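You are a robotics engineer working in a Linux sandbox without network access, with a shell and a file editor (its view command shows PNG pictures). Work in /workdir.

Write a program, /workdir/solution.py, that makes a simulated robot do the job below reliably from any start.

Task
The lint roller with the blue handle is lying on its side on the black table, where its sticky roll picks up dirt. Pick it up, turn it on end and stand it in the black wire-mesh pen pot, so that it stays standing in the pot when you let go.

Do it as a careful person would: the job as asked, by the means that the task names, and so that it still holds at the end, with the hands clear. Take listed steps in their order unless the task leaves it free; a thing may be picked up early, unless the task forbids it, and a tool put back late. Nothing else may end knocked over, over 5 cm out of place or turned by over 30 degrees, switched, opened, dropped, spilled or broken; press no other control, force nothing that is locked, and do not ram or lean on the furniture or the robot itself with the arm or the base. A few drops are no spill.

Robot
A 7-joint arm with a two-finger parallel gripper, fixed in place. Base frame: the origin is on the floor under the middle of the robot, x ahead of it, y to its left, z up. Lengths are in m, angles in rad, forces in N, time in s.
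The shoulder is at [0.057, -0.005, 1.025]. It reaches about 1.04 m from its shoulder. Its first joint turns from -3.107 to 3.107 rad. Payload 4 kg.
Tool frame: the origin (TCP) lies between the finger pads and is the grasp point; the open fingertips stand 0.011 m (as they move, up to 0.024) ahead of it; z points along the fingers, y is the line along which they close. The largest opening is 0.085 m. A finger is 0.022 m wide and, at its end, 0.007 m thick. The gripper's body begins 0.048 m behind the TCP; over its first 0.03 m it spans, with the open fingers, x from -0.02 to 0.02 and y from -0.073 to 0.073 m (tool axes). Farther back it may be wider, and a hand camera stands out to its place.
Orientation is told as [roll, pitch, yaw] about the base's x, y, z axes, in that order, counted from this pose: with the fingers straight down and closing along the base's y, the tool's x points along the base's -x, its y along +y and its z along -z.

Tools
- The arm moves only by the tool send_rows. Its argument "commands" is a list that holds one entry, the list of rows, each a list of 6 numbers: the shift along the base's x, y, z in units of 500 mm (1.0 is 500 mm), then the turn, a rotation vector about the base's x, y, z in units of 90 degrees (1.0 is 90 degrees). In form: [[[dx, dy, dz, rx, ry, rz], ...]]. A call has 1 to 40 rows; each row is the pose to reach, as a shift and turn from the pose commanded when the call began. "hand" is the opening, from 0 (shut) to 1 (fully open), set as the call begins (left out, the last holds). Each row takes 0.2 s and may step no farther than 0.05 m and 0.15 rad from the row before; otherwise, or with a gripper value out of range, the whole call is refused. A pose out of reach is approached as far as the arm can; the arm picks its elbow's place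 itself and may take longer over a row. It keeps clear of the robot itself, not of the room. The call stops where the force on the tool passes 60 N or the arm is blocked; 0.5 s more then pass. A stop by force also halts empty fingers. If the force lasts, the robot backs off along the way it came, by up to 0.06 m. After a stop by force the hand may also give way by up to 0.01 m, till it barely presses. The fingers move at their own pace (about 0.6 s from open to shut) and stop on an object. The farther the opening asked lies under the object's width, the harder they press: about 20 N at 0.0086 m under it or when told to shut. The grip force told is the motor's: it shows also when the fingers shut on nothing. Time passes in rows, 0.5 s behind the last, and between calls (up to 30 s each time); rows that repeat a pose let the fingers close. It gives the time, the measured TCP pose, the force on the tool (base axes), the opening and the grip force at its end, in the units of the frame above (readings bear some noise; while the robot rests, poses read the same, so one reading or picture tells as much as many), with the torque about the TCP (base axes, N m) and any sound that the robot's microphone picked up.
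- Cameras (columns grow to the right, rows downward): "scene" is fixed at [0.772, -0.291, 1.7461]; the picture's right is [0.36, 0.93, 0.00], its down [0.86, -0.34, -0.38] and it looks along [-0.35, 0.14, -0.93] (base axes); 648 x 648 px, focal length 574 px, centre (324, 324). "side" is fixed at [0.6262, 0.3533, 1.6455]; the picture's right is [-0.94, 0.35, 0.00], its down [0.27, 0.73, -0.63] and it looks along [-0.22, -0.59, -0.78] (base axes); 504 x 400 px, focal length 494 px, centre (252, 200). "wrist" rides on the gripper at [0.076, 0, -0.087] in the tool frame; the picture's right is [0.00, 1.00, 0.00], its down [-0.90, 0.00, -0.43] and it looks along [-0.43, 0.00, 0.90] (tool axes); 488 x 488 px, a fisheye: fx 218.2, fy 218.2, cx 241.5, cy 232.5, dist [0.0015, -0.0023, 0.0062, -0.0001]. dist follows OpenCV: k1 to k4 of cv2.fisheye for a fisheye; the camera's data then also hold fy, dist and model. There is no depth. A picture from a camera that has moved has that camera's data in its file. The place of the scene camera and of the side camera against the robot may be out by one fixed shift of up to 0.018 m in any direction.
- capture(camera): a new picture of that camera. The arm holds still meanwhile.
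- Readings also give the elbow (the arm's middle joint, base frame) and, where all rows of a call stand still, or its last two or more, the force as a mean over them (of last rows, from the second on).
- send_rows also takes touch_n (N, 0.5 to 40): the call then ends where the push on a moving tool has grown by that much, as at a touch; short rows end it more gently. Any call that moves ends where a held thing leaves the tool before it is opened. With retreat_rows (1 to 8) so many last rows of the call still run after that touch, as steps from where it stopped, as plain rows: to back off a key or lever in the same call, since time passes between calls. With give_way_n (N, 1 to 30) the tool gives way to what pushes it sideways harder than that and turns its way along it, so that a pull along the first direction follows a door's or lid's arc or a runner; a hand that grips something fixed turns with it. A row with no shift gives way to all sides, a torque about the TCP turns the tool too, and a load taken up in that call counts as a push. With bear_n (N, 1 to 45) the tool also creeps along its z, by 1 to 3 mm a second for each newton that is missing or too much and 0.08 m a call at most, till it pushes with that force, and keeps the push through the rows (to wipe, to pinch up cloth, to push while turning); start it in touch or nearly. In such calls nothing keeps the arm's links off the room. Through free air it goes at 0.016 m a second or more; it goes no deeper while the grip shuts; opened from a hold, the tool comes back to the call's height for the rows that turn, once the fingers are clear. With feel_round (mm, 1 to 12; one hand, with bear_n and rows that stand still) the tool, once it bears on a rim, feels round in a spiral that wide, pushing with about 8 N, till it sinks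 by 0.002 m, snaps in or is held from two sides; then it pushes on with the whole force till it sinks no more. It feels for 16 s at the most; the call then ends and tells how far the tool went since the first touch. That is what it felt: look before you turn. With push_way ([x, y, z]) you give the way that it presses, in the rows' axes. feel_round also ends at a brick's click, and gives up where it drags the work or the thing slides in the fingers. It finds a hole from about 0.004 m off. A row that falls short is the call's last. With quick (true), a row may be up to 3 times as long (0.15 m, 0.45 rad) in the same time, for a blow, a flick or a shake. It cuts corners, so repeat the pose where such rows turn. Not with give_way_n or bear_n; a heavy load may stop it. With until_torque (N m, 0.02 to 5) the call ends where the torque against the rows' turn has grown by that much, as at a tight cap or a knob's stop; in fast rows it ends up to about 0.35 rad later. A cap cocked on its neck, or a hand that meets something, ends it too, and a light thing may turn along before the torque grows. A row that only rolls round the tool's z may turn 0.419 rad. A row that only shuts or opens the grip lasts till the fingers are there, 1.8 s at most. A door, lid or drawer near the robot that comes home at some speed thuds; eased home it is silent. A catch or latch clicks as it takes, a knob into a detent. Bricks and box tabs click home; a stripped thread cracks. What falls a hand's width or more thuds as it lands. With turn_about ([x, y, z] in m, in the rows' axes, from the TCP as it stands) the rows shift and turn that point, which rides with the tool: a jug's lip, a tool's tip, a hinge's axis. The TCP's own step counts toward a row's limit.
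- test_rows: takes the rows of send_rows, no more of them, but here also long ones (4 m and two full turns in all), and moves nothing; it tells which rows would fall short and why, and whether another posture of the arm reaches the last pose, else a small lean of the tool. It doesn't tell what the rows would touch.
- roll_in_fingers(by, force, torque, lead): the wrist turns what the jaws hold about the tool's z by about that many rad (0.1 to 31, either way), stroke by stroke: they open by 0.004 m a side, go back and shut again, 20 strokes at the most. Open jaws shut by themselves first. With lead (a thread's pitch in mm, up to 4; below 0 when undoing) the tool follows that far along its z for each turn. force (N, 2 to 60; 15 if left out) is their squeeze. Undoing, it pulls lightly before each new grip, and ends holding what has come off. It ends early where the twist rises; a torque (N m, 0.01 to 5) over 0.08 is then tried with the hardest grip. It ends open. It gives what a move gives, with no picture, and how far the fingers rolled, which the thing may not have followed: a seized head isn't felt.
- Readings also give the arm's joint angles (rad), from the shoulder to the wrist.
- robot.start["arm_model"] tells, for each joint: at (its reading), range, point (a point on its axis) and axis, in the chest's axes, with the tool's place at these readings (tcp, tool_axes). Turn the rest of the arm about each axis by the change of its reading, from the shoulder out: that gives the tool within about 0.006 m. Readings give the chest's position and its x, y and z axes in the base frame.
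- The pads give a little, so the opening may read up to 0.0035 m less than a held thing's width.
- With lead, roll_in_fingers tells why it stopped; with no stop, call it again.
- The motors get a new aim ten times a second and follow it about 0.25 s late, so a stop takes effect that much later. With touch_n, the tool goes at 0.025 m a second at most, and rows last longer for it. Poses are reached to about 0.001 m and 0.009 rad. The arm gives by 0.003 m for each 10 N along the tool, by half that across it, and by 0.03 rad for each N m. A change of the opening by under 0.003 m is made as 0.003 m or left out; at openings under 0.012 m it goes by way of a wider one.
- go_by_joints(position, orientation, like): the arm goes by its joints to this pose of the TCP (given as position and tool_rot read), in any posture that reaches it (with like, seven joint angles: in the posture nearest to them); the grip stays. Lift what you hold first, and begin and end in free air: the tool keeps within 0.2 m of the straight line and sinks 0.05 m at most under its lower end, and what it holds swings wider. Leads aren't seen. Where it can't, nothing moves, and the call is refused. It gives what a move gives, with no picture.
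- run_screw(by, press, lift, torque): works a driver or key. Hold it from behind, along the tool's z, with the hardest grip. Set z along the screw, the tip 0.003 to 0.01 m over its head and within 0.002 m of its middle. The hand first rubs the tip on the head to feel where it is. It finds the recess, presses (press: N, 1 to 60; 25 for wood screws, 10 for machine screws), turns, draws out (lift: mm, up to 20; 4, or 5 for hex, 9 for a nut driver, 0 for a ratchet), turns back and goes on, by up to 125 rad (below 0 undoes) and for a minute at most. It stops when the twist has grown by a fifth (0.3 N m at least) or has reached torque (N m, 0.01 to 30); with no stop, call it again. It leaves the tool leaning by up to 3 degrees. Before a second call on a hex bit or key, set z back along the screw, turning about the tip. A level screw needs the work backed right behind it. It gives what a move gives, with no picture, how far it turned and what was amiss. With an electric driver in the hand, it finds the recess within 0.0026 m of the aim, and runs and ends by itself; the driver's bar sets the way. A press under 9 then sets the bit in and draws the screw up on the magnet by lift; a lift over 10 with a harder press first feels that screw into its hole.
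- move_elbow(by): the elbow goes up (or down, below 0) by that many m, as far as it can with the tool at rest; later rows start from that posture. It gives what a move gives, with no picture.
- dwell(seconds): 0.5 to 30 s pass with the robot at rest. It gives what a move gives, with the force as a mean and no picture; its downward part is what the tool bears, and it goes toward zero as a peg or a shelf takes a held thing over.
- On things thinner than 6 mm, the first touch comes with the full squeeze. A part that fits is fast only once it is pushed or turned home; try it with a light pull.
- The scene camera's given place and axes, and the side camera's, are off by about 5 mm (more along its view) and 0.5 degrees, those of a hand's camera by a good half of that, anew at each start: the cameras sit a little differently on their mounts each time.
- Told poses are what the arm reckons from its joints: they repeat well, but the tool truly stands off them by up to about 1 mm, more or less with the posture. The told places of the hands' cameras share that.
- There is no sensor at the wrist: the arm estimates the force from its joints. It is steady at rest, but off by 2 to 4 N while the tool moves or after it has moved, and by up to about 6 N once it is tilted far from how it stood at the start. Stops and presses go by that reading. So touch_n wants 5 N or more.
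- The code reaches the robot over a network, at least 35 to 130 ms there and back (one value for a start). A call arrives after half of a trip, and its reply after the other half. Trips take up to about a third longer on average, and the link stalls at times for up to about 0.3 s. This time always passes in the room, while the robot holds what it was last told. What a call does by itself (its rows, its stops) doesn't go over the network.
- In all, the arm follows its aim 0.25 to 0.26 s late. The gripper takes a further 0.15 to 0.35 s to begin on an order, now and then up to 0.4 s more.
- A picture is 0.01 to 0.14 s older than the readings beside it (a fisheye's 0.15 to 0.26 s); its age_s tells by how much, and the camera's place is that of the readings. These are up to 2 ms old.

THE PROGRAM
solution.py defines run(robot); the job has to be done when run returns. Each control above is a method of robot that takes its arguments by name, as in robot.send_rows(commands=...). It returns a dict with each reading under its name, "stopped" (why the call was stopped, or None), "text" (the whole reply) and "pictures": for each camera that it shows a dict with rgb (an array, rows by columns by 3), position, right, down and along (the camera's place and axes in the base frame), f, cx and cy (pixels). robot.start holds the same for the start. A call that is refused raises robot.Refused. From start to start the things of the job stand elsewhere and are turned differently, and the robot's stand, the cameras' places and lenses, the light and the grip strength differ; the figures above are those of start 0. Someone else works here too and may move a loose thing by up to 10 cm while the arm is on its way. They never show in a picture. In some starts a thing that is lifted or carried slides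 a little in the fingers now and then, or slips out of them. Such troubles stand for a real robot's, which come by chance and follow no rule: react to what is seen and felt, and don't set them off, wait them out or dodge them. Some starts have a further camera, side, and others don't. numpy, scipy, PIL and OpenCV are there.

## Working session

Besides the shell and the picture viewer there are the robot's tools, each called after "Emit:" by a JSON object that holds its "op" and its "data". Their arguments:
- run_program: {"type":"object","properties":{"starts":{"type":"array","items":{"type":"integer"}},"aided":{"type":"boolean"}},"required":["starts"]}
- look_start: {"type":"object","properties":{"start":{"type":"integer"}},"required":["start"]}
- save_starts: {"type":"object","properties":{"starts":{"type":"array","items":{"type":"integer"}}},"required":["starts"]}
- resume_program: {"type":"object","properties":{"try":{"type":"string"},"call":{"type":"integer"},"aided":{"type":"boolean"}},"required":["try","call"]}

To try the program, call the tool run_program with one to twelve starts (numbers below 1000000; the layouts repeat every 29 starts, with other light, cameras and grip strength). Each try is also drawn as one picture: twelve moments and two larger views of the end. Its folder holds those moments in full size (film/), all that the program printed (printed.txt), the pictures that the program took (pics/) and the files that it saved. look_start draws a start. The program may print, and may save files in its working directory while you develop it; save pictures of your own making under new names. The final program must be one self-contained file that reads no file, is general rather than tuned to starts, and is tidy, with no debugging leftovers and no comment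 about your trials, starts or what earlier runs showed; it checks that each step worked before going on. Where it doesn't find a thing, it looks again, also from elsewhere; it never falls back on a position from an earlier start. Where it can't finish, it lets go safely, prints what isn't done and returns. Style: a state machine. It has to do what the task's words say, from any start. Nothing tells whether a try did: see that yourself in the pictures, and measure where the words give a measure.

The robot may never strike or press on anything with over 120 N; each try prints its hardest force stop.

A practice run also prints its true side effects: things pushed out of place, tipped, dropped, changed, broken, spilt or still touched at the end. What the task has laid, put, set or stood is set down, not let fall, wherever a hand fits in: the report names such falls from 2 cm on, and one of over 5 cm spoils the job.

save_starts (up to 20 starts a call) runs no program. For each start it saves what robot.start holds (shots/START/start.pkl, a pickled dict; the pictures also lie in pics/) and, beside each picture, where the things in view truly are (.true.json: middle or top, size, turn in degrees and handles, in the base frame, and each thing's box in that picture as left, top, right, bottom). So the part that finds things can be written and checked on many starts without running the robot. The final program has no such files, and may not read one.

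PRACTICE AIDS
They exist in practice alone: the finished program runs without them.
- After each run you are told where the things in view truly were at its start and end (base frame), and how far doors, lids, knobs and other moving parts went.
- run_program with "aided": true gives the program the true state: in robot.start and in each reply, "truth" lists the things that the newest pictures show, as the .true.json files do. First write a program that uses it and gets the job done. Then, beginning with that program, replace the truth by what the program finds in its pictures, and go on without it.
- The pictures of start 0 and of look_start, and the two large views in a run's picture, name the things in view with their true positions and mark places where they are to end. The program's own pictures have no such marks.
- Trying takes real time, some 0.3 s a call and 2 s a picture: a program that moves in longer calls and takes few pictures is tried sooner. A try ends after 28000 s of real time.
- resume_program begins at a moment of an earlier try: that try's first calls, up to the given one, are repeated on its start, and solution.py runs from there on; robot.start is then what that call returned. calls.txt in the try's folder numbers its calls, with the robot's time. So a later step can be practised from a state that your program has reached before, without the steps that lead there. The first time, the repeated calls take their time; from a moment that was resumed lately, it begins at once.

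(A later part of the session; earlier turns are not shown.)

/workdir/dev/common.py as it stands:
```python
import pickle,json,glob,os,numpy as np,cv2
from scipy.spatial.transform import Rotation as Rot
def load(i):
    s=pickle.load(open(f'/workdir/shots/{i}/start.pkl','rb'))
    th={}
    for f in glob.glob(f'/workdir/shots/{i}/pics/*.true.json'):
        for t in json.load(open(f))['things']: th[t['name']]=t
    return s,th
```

View /workdir/v/a.png

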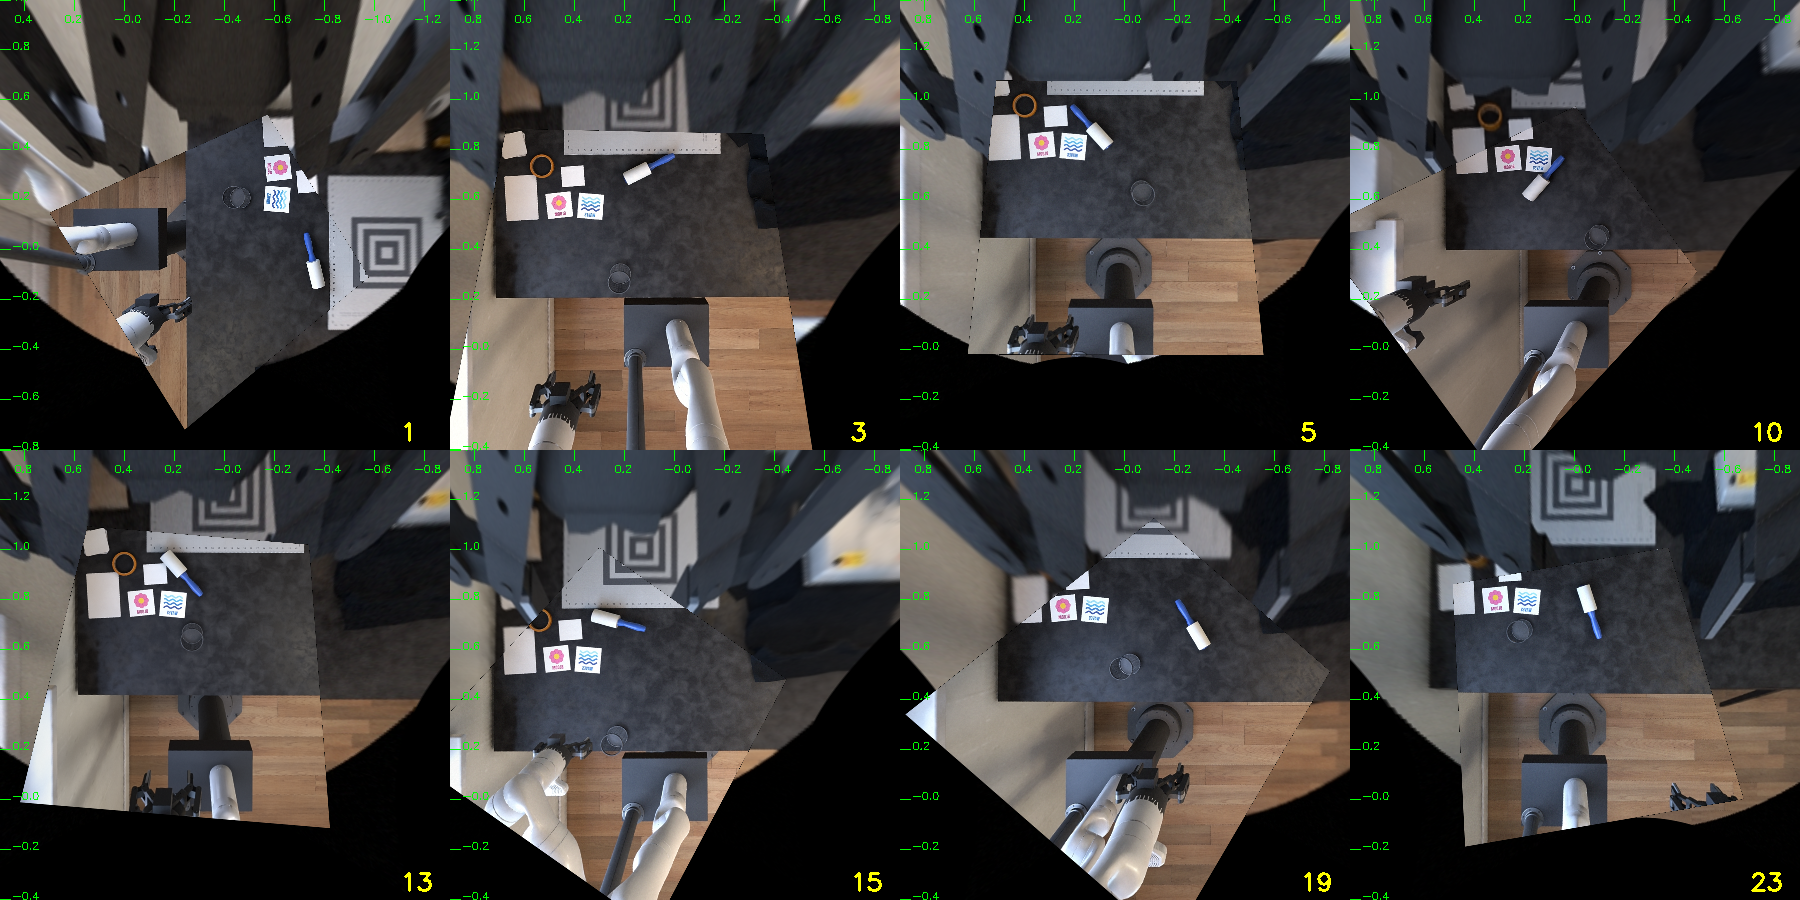

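```bash
cd /workdir; cat > solution.py <<'E'
import numpy as np, pickle, time
from scipy.spatial.transform import Rotation as Rot
R0=np.diag([-1.,1,-1])
def pose(r): return np.array(r['position']), Rot.from_euler('xyz',r['tool_rot']).as_matrix()@R0
class A:
    def __init__(s,robot): s.r=robot; s.last=robot.start; s.log=[]
    def rows(s,p,R,step=0.04,ang=0.12):
        p0,Ra=pose(s.last); rv=Rot.from_matrix(R@Ra.T).as_rotvec(); d=p-p0
        n=int(max(1,np.ceil(np.linalg.norm(d)/step),np.ceil(np.linalg.norm(rv)/ang)))
        return [list(d*k/n/0.5)+list(rv*k/n/(np.pi/2)) for k in range(1,n+1)]
    def move(s,p,R,step=0.04,ang=0.12,**kw):
        rows=s.rows(p,R,step,ang)
        s.last=s.r.send_rows(commands=[rows],**kw)
        pp,RR=pose(s.last)
        print('MOVE',len(rows),kw,'err',np.round(pp-p,4),np.round(Rot.from_matrix(RR@R.T).as_rotvec(),4),list(s.last.get('pictures',{})),'\n',s.last['text'])
    def cap(s,c,tag):
        r=s.r.capture(camera=c); 
        if not s.log: print(r.keys(), r['text'])
        s.log.append((tag,c,r['pictures'][c],{k:v for k,v in s.last.items() if k!='pictures'},r.get('truth')))
        pickle.dump(s.log,open('log.pkl','wb'))
        return r
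def frame(a,phi,psi=0):
    b=np.cross([0,0,1],a); dn=np.cos(psi)*np.array([0,0,-1.])+np.sin(psi)*b
    z=np.sin(phi)*a+np.cos(phi)*dn; x=np.cos(phi)*a-np.sin(phi)*dn
    return np.stack([x,np.cross(z,x),z],1)
def run(robot):
    A_=A(robot); print(robot.start['truth'])
    tr=robot.start['truth']; th={t['name']:t for t in (tr['things'] if isinstance(tr,dict) else tr)}
    c=np.array(th['lint roller']['centre']);y=np.radians(th['lint roller']['yaw']);a=np.array([np.cos(y),np.sin(y),0])
    P=np.array(th['pen pot']['centre'])
    A_.move(np.array([P[0]+0.03,P[1],1.0]),R0); A_.cap('wrist','overpot'); A_.cap('scene','overpot')
    phi=np.radians(40);Rg=frame(a,phi);G=c-0.04*a
    pre=G-0.10*Rg[:,2]+[0,0,0.05]
    rows=A_.rows(pre,Rg,1,1); t=robot.test_rows(commands=[rows]); print('TEST',t)
    t=robot.test_rows(commands=[A_.rows(pre+[0.4,0,0],Rg,.2,.5)]); print('TEST',t)
    A_.move(pre,Rg); A_.cap('wrist','pre');A_.cap('scene','pre');A_.cap('side','pre')
    A_.move(G-0.05*Rg[:,2],Rg,hand=0.6); A_.cap('wrist','pre2')
    A_.move(G,Rg,step=0.015); A_.cap('wrist','at');A_.cap('scene','at');A_.cap('side','at')
    A_.move(G,Rg,hand=0.0); A_.cap('wrist','shut')
    A_.move(G+[0,0,0.03],Rg,step=0.01); A_.cap('wrist','lift')
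    A_.move(G+[0,0,0.25],Rg,step=0.03); A_.cap('wrist','lift2');A_.cap('scene','lift2');A_.cap('side','lift2')
    az=np.radians(-20); h=np.array([np.cos(az),np.sin(az),0]); dn=np.array([0,0,-1.])
    z=np.sin(phi)*dn+np.cos(phi)*h; x=np.cos(phi)*dn-np.sin(phi)*h; Rp=np.stack([x,np.cross(z,x),z],1)
    top=np.array([P[0],P[1],0.858+0.02+0.148])
    A_.move(top+0.12*h+[0,0,0.02],Rp,ang=0.1); A_.cap('wrist','near');A_.cap('scene','near');A_.cap('side','near')
    A_.move(top,Rp,step=0.02); A_.cap('wrist','top');A_.cap('scene','top');A_.cap('side','top')
    A_.move(top-[0,0,0.06],Rp,step=0.02); A_.cap('wrist','half')
    A_.move(top-[0,0,0.12],Rp,step=0.005,touch_n=5); A_.cap('wrist','down')
    print(robot.dwell(seconds=0.5)['text'])
    p,R=pose(A_.last)
    A_.move(p,R,hand=0.7); A_.cap('wrist','open')
    A_.move(p-0.1*R[:,2],R,step=0.02); A_.cap('wrist','back');A_.cap('scene','back');A_.cap('side','back')
E
```

```text
(no output)
```

Emit:
{"op": "run_program", "data": {"starts": [9], "aided": true}}

```text
start 9: the program ran to its end; ended at 30 s after 42 calls; force stops 0; side effects: none; picture: runs/003_start9/film.png
truly, at the start (base frame, m): lint roller middle [0.755, -0.216, 0.786], turned 28.0 degrees; pen pot middle [0.543, -0.083, 0.809], turned -129.0 degrees
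truly, at the end (base frame, m): lint roller middle [0.755, -0.216, 0.786], turned 28.0 degrees; pen pot middle [0.543, -0.083, 0.809], turned -129.0 degrees; sticky roll middle [0.803, -0.191, 0.786], turned to 0.0 degrees (shut 0.0, open 360.0); wave transfer middle [0.815, 0.145, 0.76], its own corners [[0.77, 0.199, 0.76], [0.761, 0.1, 0.76], [0.86, 0.091, 0.76], [0.869, 0.19, 0.76]], 100% lying open
truly, parts that move: sticky roll turns from 0 (shut) to 360 (open) degrees: 0 at the start, 0 to 0 on the way, 0 at the end
0836, 0.9659]
tool_rot: [0.003, -0.876, -0.352]
ft_force: [-1.0, 0.4, 2.4]
moment: [0.15, 0.21, 0.1]
grip_width: 0.0
gripper_force: 18.1
joint angles: [0.97, 1.134, 1.941, 2.396, -1.864, 1.182, -1.792]
elbow: [0.2889, 0.3089, 1.1971]
joints allow a turn about the tool's z of: [2.618, -5.061]
chest position: [0.0002, 0.0, 1.0249]
chest axes: [[1.0, 0.0, 0.0], [0.0, 1.0, 0.0], [0.0, 0.0, 1.0]]
MOVE 12 {'touch_n': 5} err [ 0.0006  0.0002 -0.0004] [ 0.0004  0.0048 -0.0015] [] 
 time_s: 24.0
position: [0.5436, -0.0828, 0.9056]
tool_rot: [-0.002, -0.868, -0.349]
ft_force: [-1.7, -0.3, 2.1]
moment: [0.2, 0.28, 0.24]
grip_width: 0.0
gripper_force: 17.2
joint angles: [0.909, 1.265, 1.784, 2.463, -2.077, 1.232, -1.721]
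elbow: [0.318, 0.3101, 1.1449]
joints allow a turn about the tool's z of: [2.618, -5.236]
chest position: [0.0002, 0.0, 1.0249]
chest axes: [[1.0, 0.0, 0.0], [0.0, 1.0, 0.0], [0.0, 0.0, 1.0]]
time_s: 25.3
position: [0.5437, -0.0827, 0.9058]
tool_rot: [0.0, -0.868, -0.349]
ft_force: [-1.7, -0.2, 2.2]
mean force: [-1.64, -0.39, 2.08]
moment: [0.19, 0.29, 0.22]
grip_width: 0.0
gripper_force: 17.4
joint angles: [0.909, 1.265, 1.784, 2.461, -2.077, 1.23, -1.721]
elbow: [0.3182, 0.3101, 1.1461]
chest position: [0.0002, 0.0, 1.0249]
chest axes: [[1.0, 0.0, 0.0], [0.0, 1.0, 0.0], [0.0, 0.0, 1.0]]
MOVE 1 {'hand': 0.7} err [0.0001 0.0001 0.0002] [ 0.0012 -0.0004  0.0015] [] 
 time_s: 26.7
position: [0.5437, -0.0827, 0.9058]
tool_rot: [0.0, -0.868, -0.349]
ft_force: [-1.6, -0.5, 2.1]
mean force: [-1.64, -0.39, 2.08]
moment: [0.21, 0.27, 0.25]
grip_width: 0.0597
gripper_force: 0.0
joint angles: [0.909, 1.265, 1.784, 2.461, -2.077, 1.232, -1.721]
elbow: [0.318, 0.3101, 1.145]
joints allow a turn about the tool's z of: [2.618, -5.236]
chest position: [0.0002, 0.0, 1.0249]
chest axes: [[1.0, 0.0, 0.0], [0.0, 1.0, 0.0], [0.0, 0.0, 1.0]]
MOVE 5 {} err [ 0.0163 -0.0054 -0.0116] [-0.0024  0.003  -0.0008] [] 
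 time_s: 29.9
position: [0.4883, -0.0619, 0.9586]
tool_rot: [-0.007, -0.866, -0.346]
ft_force: [-1.5, 0.0, 1.3]
moment: [0.07, 0.2, -0.14]
grip_width: 0.0597
gripper_force: 0.0
joint angles: [0.688, 1.644, 2.594, 2.534, -1.676, 2.049, -1.941]
elbow: [0.395, 0.253, 0.9911]
out of reach, approached as far as the arm can: row 5 (row 5: joint 4, 6 at its end (1 is at the shoulder); short by 0.021 m and 0.0 rad)
joints allow a turn about the tool's z of: [1.047, -4.887]
chest position: [0.0002, 0.0, 1.0249]
chest axes: [[1.0, 0.0, 0.0], [0.0, 1.0, 0.0], [0.0, 0.0, 1.0]]
```

```bash
cd /workdir/runs/003_start9; ls . film pics | head -100; grep -v "^chest\|^moment\|^gripper_force" printed.txt | cut -c1-900 | head -120
```

```text
.:
calls.txt
film
film.png
log.pkl
pics
printed.txt
solution.py

film:
00_0s.png
01_3s.png
02_6s.png
03_6s.png
04_9s.png
05_13s.png
06_17s.png
07_19s.png
08_25s.png
09_25s.png
10_30s.png
11_30s.png

pics:
000_scene.json
000_scene.png
000_side.json
000_side.png
000_wrist.json
000_wrist.png
002_wrist.json
002_wrist.png
003_scene.json
003_scene.png
007_wrist.json
007_wrist.png
008_scene.json
008_scene.png
009_side.json
009_side.png
011_wrist.json
011_wrist.png
013_wrist.json
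013_wrist.png
014_scene.json
014_scene.png
015_side.json
015_side.png
017_wrist.json
017_wrist.png
019_wrist.json
019_wrist.png
021_wrist.json
021_wrist.png
022_scene.json
022_scene.png
023_side.json
023_side.png
025_wrist.json
025_wrist.png
026_scene.json
026_scene.png
027_side.json
027_side.png
029_wrist.json
029_wrist.png
030_scene.json
030_scene.png
031_side.json
031_side.png
033_wrist.json
033_wrist.png
035_wrist.json
035_wrist.png
039_wrist.json
039_wrist.png
041_wrist.json
041_wrist.png
042_scene.json
042_scene.png
043_side.json
043_side.png
[{'name': 'lint roller', 'centre': [0.755, -0.216, 0.786], 'size': [0.216, 0.029, 0.029], 'yaw': 28.0, 'tilt': 6, 'foot_top_z': [0.77, 0.801], 'handles': [[0.706, -0.243, 0.786]]}, {'name': 'pen pot', 'centre': [0.543, -0.083, 0.809], 'size': [0.08, 0.08, 0.098], 'yaw': -129.0, 'tilt': 0, 'foot_top_z': [0.76, 0.858]}]
MOVE 10 {} err [0.0009 0.0003 0.0002] [-0.002  0.003  0.   ] [] 
 time_s: 2.6
position: [0.5739, -0.0827, 1.0002]
tool_rot: [-0.002, 0.003, 0.0]
ft_force: [-2.0, -2.7, 0.6]
grip_width: 0.085
joint angles: [-0.206, 0.543, -0.077, 1.272, 0.044, 1.33, -3.012]
elbow: [0.2711, -0.05, 1.3851]
joints allow a turn about the tool's z of: [0.175, -6.283]
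dict_keys(['stopped', 'text', 'taken', 'truth', 'pictures']) taken
TEST {'stopped': None, 'text': 'would fall short: row 2, 3 (row 2: joint 6, 7 at its end (1 is at the shoulder); short by 0.064 m and 0.768 rad; another posture of the arm reaches the last pose)', 'would fall short': 'row 2, 3 (row 2: joint 6, 7 at its end (1 is at the shoulder); short by 0.064 m and 0.768 rad; another posture of the arm reaches the last pose)', 'truth': [{'name': 'lint roller', 'centre': [0.755, -0.216, 0.786], 'size': [0.216, 0.029, 0.029], 'yaw': 28.0, 'tilt': 6, 'foot_top_z': [0.77, 0.801], 'handles': [[0.706, -0.243, 0.786]]}, {'name': 'pen pot', 'centre': [0.543, -0.083, 0.809], 'size': [0.08, 0.08, 0.098], 'yaw': -129.0, 'tilt': 0, 'foot_top_z': [0.76, 0.858]}, {'name': 'sticky roll', 'centre': [0.803, -0.191, 0.786], 'moves': 'turns', 'axis': [0.88, 0.48, 0.0], 'pivot': [0.803, -0.191, 0.786], 'now': 0.0, 'shut_open': [0.0, 360.0]}, {'name': 'wave transfer', 'cen
TEST {'stopped': None, 'text': 'would fall short: row 2, 3, 4, 5, 6 (row 2: joint 6, 7 at its end (1 is at the shoulder); short by 0.06 m and 0.314 rad; no clear posture reaches the last pose from here)', 'would fall short': 'row 2, 3, 4, 5, 6 (row 2: joint 6, 7 at its end (1 is at the shoulder); short by 0.06 m and 0.314 rad; no clear posture reaches the last pose from here)', 'truth': [{'name': 'lint roller', 'centre': [0.755, -0.216, 0.786], 'size': [0.216, 0.029, 0.029], 'yaw': 28.0, 'tilt': 6, 'foot_top_z': [0.77, 0.801], 'handles': [[0.706, -0.243, 0.786]]}, {'name': 'pen pot', 'centre': [0.543, -0.083, 0.809], 'size': [0.08, 0.08, 0.098], 'yaw': -129.0, 'tilt': 0, 'foot_top_z': [0.76, 0.858]}, {'name': 'sticky roll', 'centre': [0.803, -0.191, 0.786], 'moves': 'turns', 'axis': [0.88, 0.48, 0.0], 'pivot': [0.803, -0.191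, 0.786], 'now': 0.0, 'shut_open': [0.0, 360.0]}, {'name': 'wave
MOVE 23 {} err [-0.0572  0.1132  0.0544] [-0.5759 -0.1425  1.5688] [] 
 time_s: 6.1
position: [0.6057, -0.1518, 0.967]
tool_rot: [0.261, 0.218, -0.923]
ft_force: [-1.5, 0.6, 0.1]
grip_width: 0.085
joint angles: [0.094, 1.143, 1.642, 1.159, -1.44, 2.051, -3.056]
elbow: [0.4451, 0.0239, 1.194]
out of reach, approached as far as the arm can: row 9 (row 9: joint 6, 7 at its end (1 is at the shoulder); short by 0.003 m and 0.035 rad)
joints allow a turn about the tool's z of: [0.0, -6.283]
MOVE 14 {'hand': 0.6} err [-0.086   0.098   0.1416] [-0.5738 -0.141   1.5596] [] 
 time_s: 7.9
position: [0.6053, -0.1519, 0.9659]
tool_rot: [0.262, 0.22, -0.932]
ft_force: [-1.6, 0.9, 0.2]
grip_width: 0.0511
joint angles: [0.096, 1.143, 1.641, 1.164, -1.44, 2.047, -3.061]
elbow: [0.445, 0.025, 1.1937]
out of reach, approached as far as the arm can: row 1 (row 1: joint 6, 7 at its end (1 is at the shoulder); short by 0.013 m and 0.122 rad)
joints allow a turn about the tool's z of: [0.0, -6.283]
MOVE 16 {} err [-0.1144  0.0818  0.1789] [-0.5738 -0.141   1.5596] [] 
 time_s: 8.9
position: [0.6053, -0.153, 0.9649]
tool_rot: [0.262, 0.22, -0.932]
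ft_force: [-1.7, 1.1, 0.6]
grip_width: 0.0511
joint angles: [0.094, 1.143, 1.639, 1.164, -1.44, 2.046, -3.06]
elbow: [0.4449, 0.024, 1.1929]
out of reach, approached as far as the arm can: row 1 (row 1: joint 6, 7 at its end (1 is at the shoulder); short by 0.013 m and 0.105 rad)
joints allow a turn about the tool's z of: [0.0, -6.283]
MOVE 14 {'hand': 0.0} err [-0.1144  0.0819  0.1776] [-0.5728 -0.1455  1.544 ] [] 
 time_s: 10.7
position: [0.6053, -0.1529, 0.9636]
tool_rot: [0.27, 0.222, -0.944]
ft_force: [-1.7, -0.4, 0.3]
grip_width: 0.0
joint angles: [0.094, 1.143, 1.634, 1.178, -1.443, 2.042, -3.063]
elbow: [0.4449, 0.024, 1.1929]
out of reach, approached as far as the arm can: row 1 (row 1: joint 6, 7 at its end (1 is at the shoulder); short by 0.015 m and 0.105 rad)
joints allow a turn about the tool's z of: [0.0, -6.283]
MOVE 21 {} err [-0.1144  0.0818  0.1475] [-0.5728 -0.1455  1.544 ] [] 
 time_s: 11.7
position: [0.6053, -0.153, 0.9635]
tool_rot: [0.27, 0.222, -0.944]
ft_force: [-1.8, -0.3, 0.2]
grip_width: 0.0
joint angles: [0.094, 1.143, 1.634, 1.178, -1.443, 2.042, -3.063]
elbow: [0.4449, 0.024, 1.1929]
out of reach, approached as far as the arm can: row 1 (row 1: joint 6, 7 at its end (1 is at the shoulder); short by 0.01 m and 0.07 rad)
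joints allow a turn about the tool's z of: [0.0, -6.283]
MOVE 14 {} err [-0.1154  0.0821 -0.0725] [-0.5728 -0.1455  1.544 ] [] 
 time_s: 12.7
position: [0.6043, -0.1527, 0.9635]
tool_rot: [0.27, 0.222, -0.944]
ft_force: [-1.0, 0.0, 0.4]
grip_width: 0.0
joint angles: [0.096, 1.143, 1.635, 1.183, -1.442, 2.042, -3.06]
elbow: [0.4452, 0.0251, 1.194]
out of reach, approached as far as the arm can: row 1 (row 1: joint 6, 7 at its end (1 is at the shoulder); short by 0.011 m and 0.105 rad)
joints allow a turn about the tool's z of: [0.0, -6.283]
MOVE 13 {} err [-0.0003 -0.0003  0.0007] [0.0006 0.0016 0.0031] [] 
 time_s: 16.6
position: [0.6555, -0.1243, 1.0467]
tool_rot: [0.0, -0.871, -0.346]
ft_force: [-0.4, -1.2, 1.3]
grip_width: 0.0
joint angles: [0.789, 1.052, 1.881, 1.93, -1.703, 1.133, -2.098]
elbow: [0.3292, 0.2519, 1.2281]
joints allow a turn about the tool's z of: [0.873, -5.411]
MOVE 7 {} err [ 0.0004  0.0004 -0.0007] [ 0.0007 -0.0038 -0.0006] [] 
 time_s: 19.1
position: [0.5434, -0.0826, 1.0253]
tool_rot: [0.003, -0.876, -0.352]
ft_force: [-0.6, 0.0, 1.3]
grip_width: 0.0
joint angles: [1.038, 1.035, 2.079, 2.292, -1.66, 1.155, -1.915]
elbow: [0.258, 0.3068, 1.235]
joints allow a turn about the tool's z of: [1.222, -5.061]
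MOVE 3 {} err [-0.0005 -0.0006 -0.0001] [ 0.0007 -0.0038 -0.0006] [] 
 time_s: 20.8
position: [0.5425, -0.0836, 0.9659]
tool_rot: [0.003, -0.876, -0.352]
ft_force: [-1.0, 0.4, 2.4]
grip_width: 0.0
joint angles: [0.97, 1.134, 1.941, 2.396, -1.864, 1.182, -1.792]
elbow: [0.2889, 0.3089, 1.1971]
joints allow a turn about the tool's z of: [2.618, -5.061]
MOVE 12 {'touch_n': 5} err [ 0.0006  0.0002 -0.0004] [ 0.0004  0.0048 -0.0015] [] 
 time_s: 24.0
position: [0.5436, -0.0828, 0.9056]
tool_rot: [-0.002, -0.868, -0.349]
ft_force: [-1.7, -0.3, 2.1]
grip_width: 0.0
joint angles: [0.909, 1.265, 1.784, 2.463, -2.077, 1.232, -1.721]
elbow: [0.318, 0.3101, 1.1449]
joints allow a turn about the tool's z of: [2.618, -5.236]
time_s: 25.3
position: [0.5437, -0.0827, 0.9058]
tool_rot: [0.0, -0.868, -0.349]
ft_force: [-1.7, -0.2, 2.2]
mean force: [-1.64, -0.39, 2.08]
grip_width: 0.0
joint angles: [0.909, 1.265, 1.784, 2.461, -2.077, 1.23, -1.721]
elbow: [0.3182, 0.3101, 1.1461]
MOVE 1 {'hand': 0.7} err [0.0001 0.0001 0.0002] [ 0.0012 -0.0004  0.0015] [] 
 time_s: 26.7
position: [0.5437, -0.0827, 0.9058]
```

View /workdir/runs/003_start9/film.png

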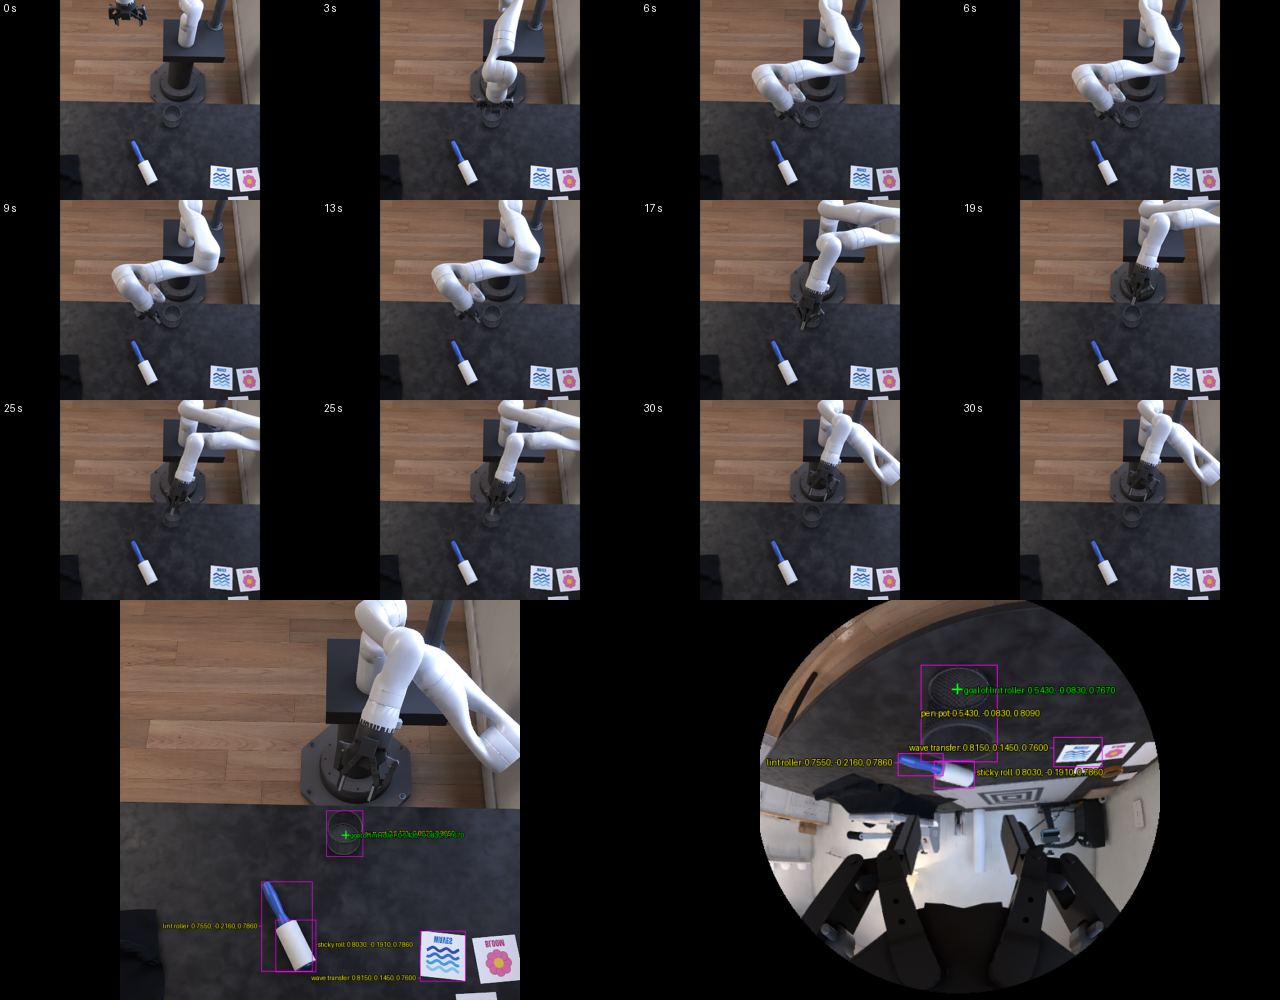

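```bash
cd /workdir; cat > dev/tile.py <<'E'
import sys,cv2,numpy as np
# tile.py out cols size files...
out,cols,size=sys.argv[1],int(sys.argv[2]),int(sys.argv[3]);ims=[]
for f in sys.argv[4:]:
    im=cv2.imread(f);k=size/max(im.shape[:2]);im=cv2.resize(im,None,fx=k,fy=k,interpolation=cv2.INTER_CUBIC if k>1 else cv2.INTER_AREA)
    c=np.zeros((size,size,3),'u1');c[:im.shape[0],:im.shape[1]]=im[:size,:size];cv2.putText(c,f.split('/')[-1][:-4],(3,16),0,0.5,(0,255,255),1);ims.append(c)
while len(ims)%cols: ims.append(np.zeros_like(ims[0]))
cv2.imwrite(out,np.vstack([np.hstack(ims[k:k+cols]) for k in range(0,len(ims),cols)]))
E
cd runs/003_start9/pics; python3 /workdir/dev/tile.py /workdir/v/a.png 3 600 002_wrist.png 025_wrist.png 029_wrist.png 033_wrist.png 026_scene.png 027_side.png
```

```text
(no output)
```

View /workdir/v/a.png

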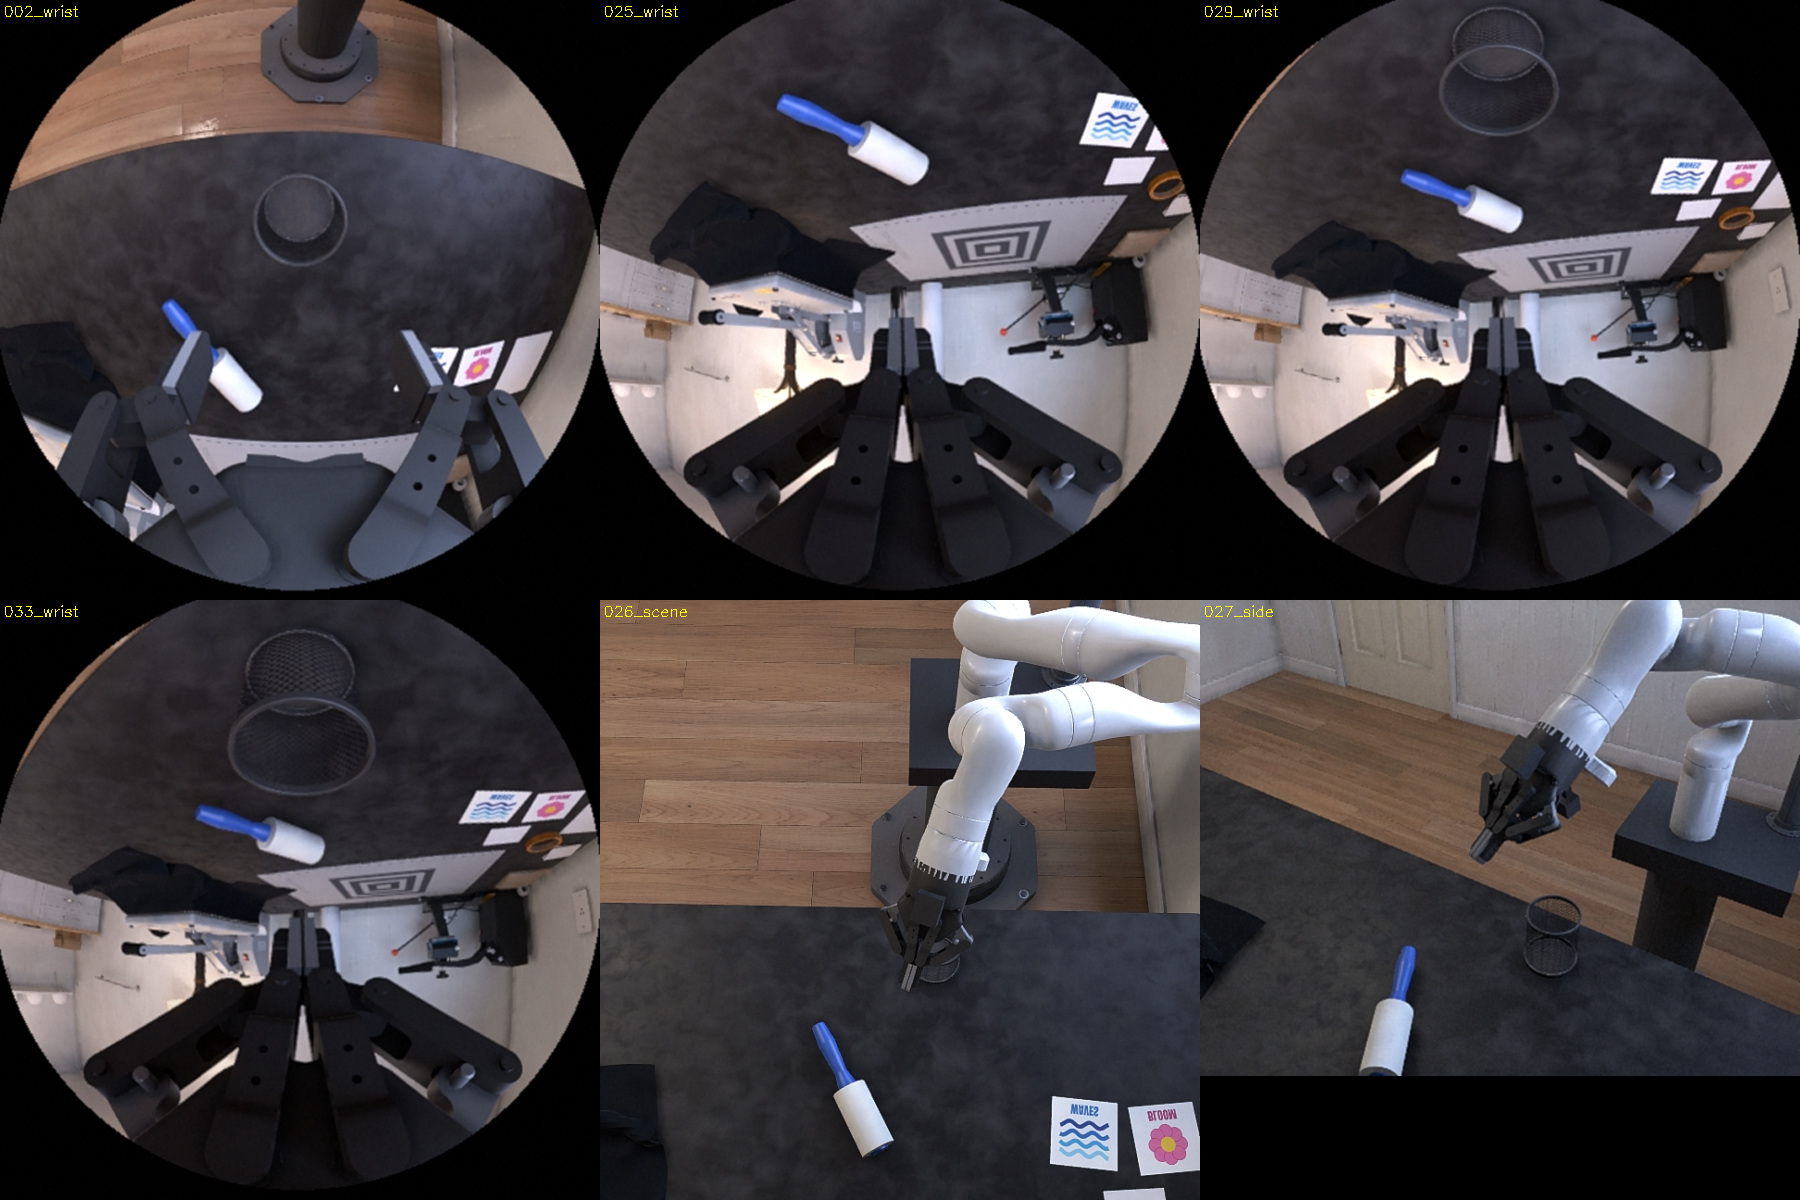

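```bash
cd /workdir; cat > dev/kin.py <<'E'
import numpy as np
from scipy.spatial.transform import Rotation
UP = np.array([0.0, 0.0, 1.0])
def turn(vectors):
    vectors = np.asarray(vectors, float)
    return Rotation.from_rotvec(vectors.reshape(-1, 3)).as_matrix().reshape(vectors.shape + (3,))
def turn_between(first, second):
    relative = second @ np.swapaxes(first, -1, -2)
    return Rotation.from_matrix(relative.reshape(-1, 3, 3)).as_rotvec().reshape(relative.shape[:-1])
def wrap(a): return (a + np.pi) % (2 * np.pi) - np.pi
class Kinematics:
    def __init__(self, start):
        model = start["arm_model"]
        chest = np.array(start["chest axes"]).T
        origin = np.array(start["chest position"])
        self.axes = np.array(model["axis"]) @ chest.T
        self.axes /= np.linalg.norm(self.axes, axis=1, keepdims=True)
        self.points = np.array(model["point"]) @ chest.T + origin
        self.tcp = chest @ model["tcp"] + origin
        self.tool = Rotation.from_matrix(chest @ np.array(model["tool_axes"]).T).as_matrix()
        self.limits = np.array(model["range"])
        points, axes, tcp, tool = self.forward(-np.array([model["at"]]))
        self.points, self.axes, self.tcp, self.tool = points[0], axes[0], tcp[0], tool[0]
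        self.shoulder = np.array([*self.points[0, :2], self.points[1, 2]])
        self.upper_arm, self.forearm = np.diff(self.points[[1, 3, 5], 2])
        self.hand = self.tcp[2] - self.points[5, 2]
    def forward(self, angles):
        count = len(angles)
        rotation, shift = np.tile(np.eye(3), (count, 1, 1)), np.zeros((count, 3))
        points, axes = np.empty((count, 7, 3)), np.empty((count, 7, 3))
        for j in range(7):
            points[:, j] = rotation @ self.points[j] + shift
            axes[:, j] = rotation @ self.axes[j]
            rotation = rotation @ turn(angles[:, j, None] * self.axes[j])
            shift = points[:, j] - rotation @ self.points[j]
        return points, axes, rotation @ self.tcp + shift, rotation @ self.tool
E
cd dev; python3 -c "
from common import *; from kin import *
np.set_printoptions(precision=4,suppress=True)
for i in (0,1,24):
  s,_=load(i);k=Kinematics(s);print(k.points,k.axes,k.tcp,k.tool,k.upper_arm,k.forearm,k.hand,sep='\n')
"
```

```text
[[ 0.06   -0.0001  0.8965]
 [ 0.06   -0.0055  1.0249]
 [ 0.06   -0.0119  1.2353]
 [ 0.06   -0.0054  1.4456]
 [ 0.0599  0.0009  1.654 ]
 [ 0.06    0.0011  1.76  ]
 [ 0.06    0.0012  1.9274]]
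[[ 0.      0.      1.    ]
 [ 0.0003  1.      0.    ]
 [ 0.      0.     -1.    ]
 [ 0.0003  1.      0.    ]
 [ 0.      0.     -1.    ]
 [ 0.0002  1.      0.    ]
 [ 0.     -0.     -1.    ]]
[0.06   0.0013 2.0695]
[[-1.     -0.0001 -0.    ]
 [ 0.0001 -1.      0.    ]
 [-0.      0.      1.    ]]
0.42073106662568405
0.31438356752350116
0.3095001343475361
[[ 0.0599  0.      0.8965]
 [ 0.0599 -0.0054  1.0249]
 [ 0.0598 -0.0117  1.2353]
 [ 0.0598 -0.0054  1.4456]
 [ 0.0598  0.001   1.6541]
 [ 0.0597  0.0011  1.76  ]
 [ 0.0597  0.0014  1.9275]]
[[ 0.      0.      1.    ]
 [ 0.0001  1.      0.    ]
 [ 0.      0.0001 -1.    ]
 [-0.      1.     -0.    ]
 [ 0.      0.0001 -1.    ]
 [-0.0001  1.      0.    ]
 [-0.0001  0.     -1.    ]]
[0.0597 0.0013 2.0695]
[[-1.      0.0001  0.0001]
 [-0.0001 -1.     -0.    ]
 [ 0.0001 -0.      1.    ]]
0.4207089914057558
0.31437889022141996
0.309501074444529
[[ 0.0599  0.0002  0.8964]
 [ 0.0599 -0.0052  1.0248]
 [ 0.0599 -0.0115  1.2352]
 [ 0.0599 -0.0052  1.4455]
 [ 0.0599  0.0012  1.654 ]
 [ 0.0599  0.0014  1.7599]
 [ 0.0598  0.0016  1.9273]]
[[ 0.      0.      1.    ]
 [ 0.0002  1.      0.    ]
 [ 0.0001 -0.     -1.    ]
 [ 0.0002  1.     -0.    ]
 [ 0.0001 -0.     -1.    ]
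 [ 0.0003  1.     -0.0001]
 [ 0.0001 -0.0001 -1.    ]]
[0.0598 0.0016 2.0694]
[[-1.     -0.0002 -0.0001]
 [ 0.0002 -1.      0.0001]
 [-0.0001  0.0001  1.    ]]
0.4207461812790665
0.31437376102927383
0.3095005965924935
```

```bash
cd /workdir; cat >> dev/kin.py <<'E'
    def inverse(self, position, tool):
        reach = position - self.hand * tool[..., 2] - self.shoulder
        distance = np.linalg.norm(reach, axis=-1)
        a, b = self.upper_arm, self.forearm
        bend = np.arccos(np.clip((distance ** 2 - a * a - b * b) / (2 * a * b), -1, 1))
        swing = np.arctan2(reach[..., 1], reach[..., 0])
        lean = np.arccos(reach[..., 2] / distance) - np.arctan2(b * np.sin(bend), a + b * np.cos(bend))
        forearm = turn(swing[..., None] * UP) @ turn((lean + bend)[..., None] * np.array([0, 1.0, 0]))
        wrist = np.swapaxes(forearm, -1, -2) @ tool @ self.tool.T
        return np.stack([swing, lean, 0 * swing, bend, -np.arctan2(wrist[..., 1, 2], wrist[..., 0, 2]),
                         np.arccos(np.clip(wrist[..., 2, 2], -1, 1)), -np.arctan2(wrist[..., 2, 1], -wrist[..., 2, 0])], -1)
E
cat dev/kin.py > solution.py; cat >> solution.py <<'E'
import pickle
Rot=Rotation
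R0=np.diag([-1.,1,-1])
def pose(r): return np.array(r['position']), Rot.from_euler('xyz',r['tool_rot']).as_matrix()@R0
class A:
    def __init__(s,robot): s.r=robot; s.last=robot.start; s.log=[]; s.k=Kinematics(robot.start)
    def rows(s,p,R,step=0.04,ang=0.12):
        p0,Ra=pose(s.last); rv=Rot.from_matrix(R@Ra.T).as_rotvec(); d=p-p0
        n=int(max(1,np.ceil(np.linalg.norm(d)/step),np.ceil(np.linalg.norm(rv)/ang)))
        return [list(d*k/n/0.5)+list(rv*k/n/(np.pi/2)) for k in range(1,n+1)]
    def rep(s,tag,p,R):
        pp,RR=pose(s.last);l=s.last
        print(tag,'t',l['time_s'],'err',np.round(pp-p,4),np.round(Rot.from_matrix(RR@R.T).as_rotvec(),3),'F',l['ft_force'],'w',l['grip_width'],l['gripper_force'],'q',l['joint angles'],'mine',np.round(s.k.inverse(p,R),2),l['stopped'],[k for k in l if k not in s.r.start])
    def move(s,p,R,step=0.04,ang=0.12,**kw):
        rows=s.rows(p,R,step,ang)
        s.last=s.r.send_rows(commands=[rows],**kw); s.rep('rows%d %s'%(len(rows),kw),p,R)
    def go(s,p,R):
        s.last=s.r.go_by_joints(position=p.tolist(),orientation=Rot.from_matrix(R@R0).as_euler('xyz').tolist(),like=s.k.inverse(p,R).tolist()); s.rep('joints',p,R)
    def cap(s,cs,tag):
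      for c in cs.split():
        r=s.r.capture(camera=c); 
        s.log.append((tag,c,r['pictures'][c],{k:v for k,v in s.last.items() if k!='pictures'},r.get('truth')))
        pickle.dump(s.log,open('log.pkl','wb'))
def frame(a,phi,psi=0):
    b=np.cross([0,0,1],a); dn=np.cos(psi)*np.array([0,0,-1.])+np.sin(psi)*b
    z=np.sin(phi)*a+np.cos(phi)*dn; x=np.cos(phi)*a-np.sin(phi)*dn
    return np.stack([x,np.cross(z,x),z],1)
def run(robot):
    A_=A(robot)
    tr=robot.start['truth']; th={t['name']:t for t in tr}
    c=np.array(th['lint roller']['centre']);y=np.radians(th['lint roller']['yaw']);a=np.array([np.cos(y),np.sin(y),0])
    P=np.array(th['pen pot']['centre'])
    phi=np.radians(40);Rg=frame(a,phi);G=c-0.04*a-0.006*Rg[:,2]
    pre=G-0.10*Rg[:,2]+[0,0,0.08]
    A_.go(pre,Rg); A_.cap('wrist scene side','pre')
    A_.move(G-0.06*Rg[:,2],Rg,hand=0.6); A_.cap('wrist','pre2')
    A_.move(G,Rg,step=0.015); A_.cap('wrist scene side','at')
    A_.move(G,Rg,hand=0.0); A_.cap('wrist','shut')
    A_.move(G+[0,0,0.03],Rg,step=0.01); A_.cap('wrist','lift')
    A_.move(G+[0,0,0.25],Rg,step=0.03); A_.cap('wrist scene side','lift2')
    az=np.arctan2(P[1],P[0]-.06)+np.radians(75); h=np.array([np.cos(az),np.sin(az),0]); dn=np.array([0,0,-1.])
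    z=np.sin(phi)*dn+np.cos(phi)*h; x=np.cos(phi)*dn-np.sin(phi)*h; Rp=np.stack([x,np.cross(z,x),z],1)
    top=np.array([P[0],P[1],0.858+0.02+0.148])-0.006*z
    A_.go(top-0.06*h+[0,0,0.01],Rp); A_.cap('wrist scene side','near')
    A_.move(top,Rp,step=0.02); A_.cap('wrist scene side','top')
    A_.move(top-[0,0,0.06],Rp,step=0.02); A_.cap('wrist','half')
    A_.move(top-[0,0,0.125],Rp,step=0.005,touch_n=5); print(A_.last['text']); A_.cap('wrist scene side','down')
    print(robot.dwell(seconds=0.5)['text'])
    p,R=pose(A_.last)
    A_.move(p,R,hand=0.7); A_.cap('wrist','open')
    A_.move(p-0.1*R[:,2],R,step=0.02); A_.cap('wrist scene side','back')
E
```

```text
(no output)
```

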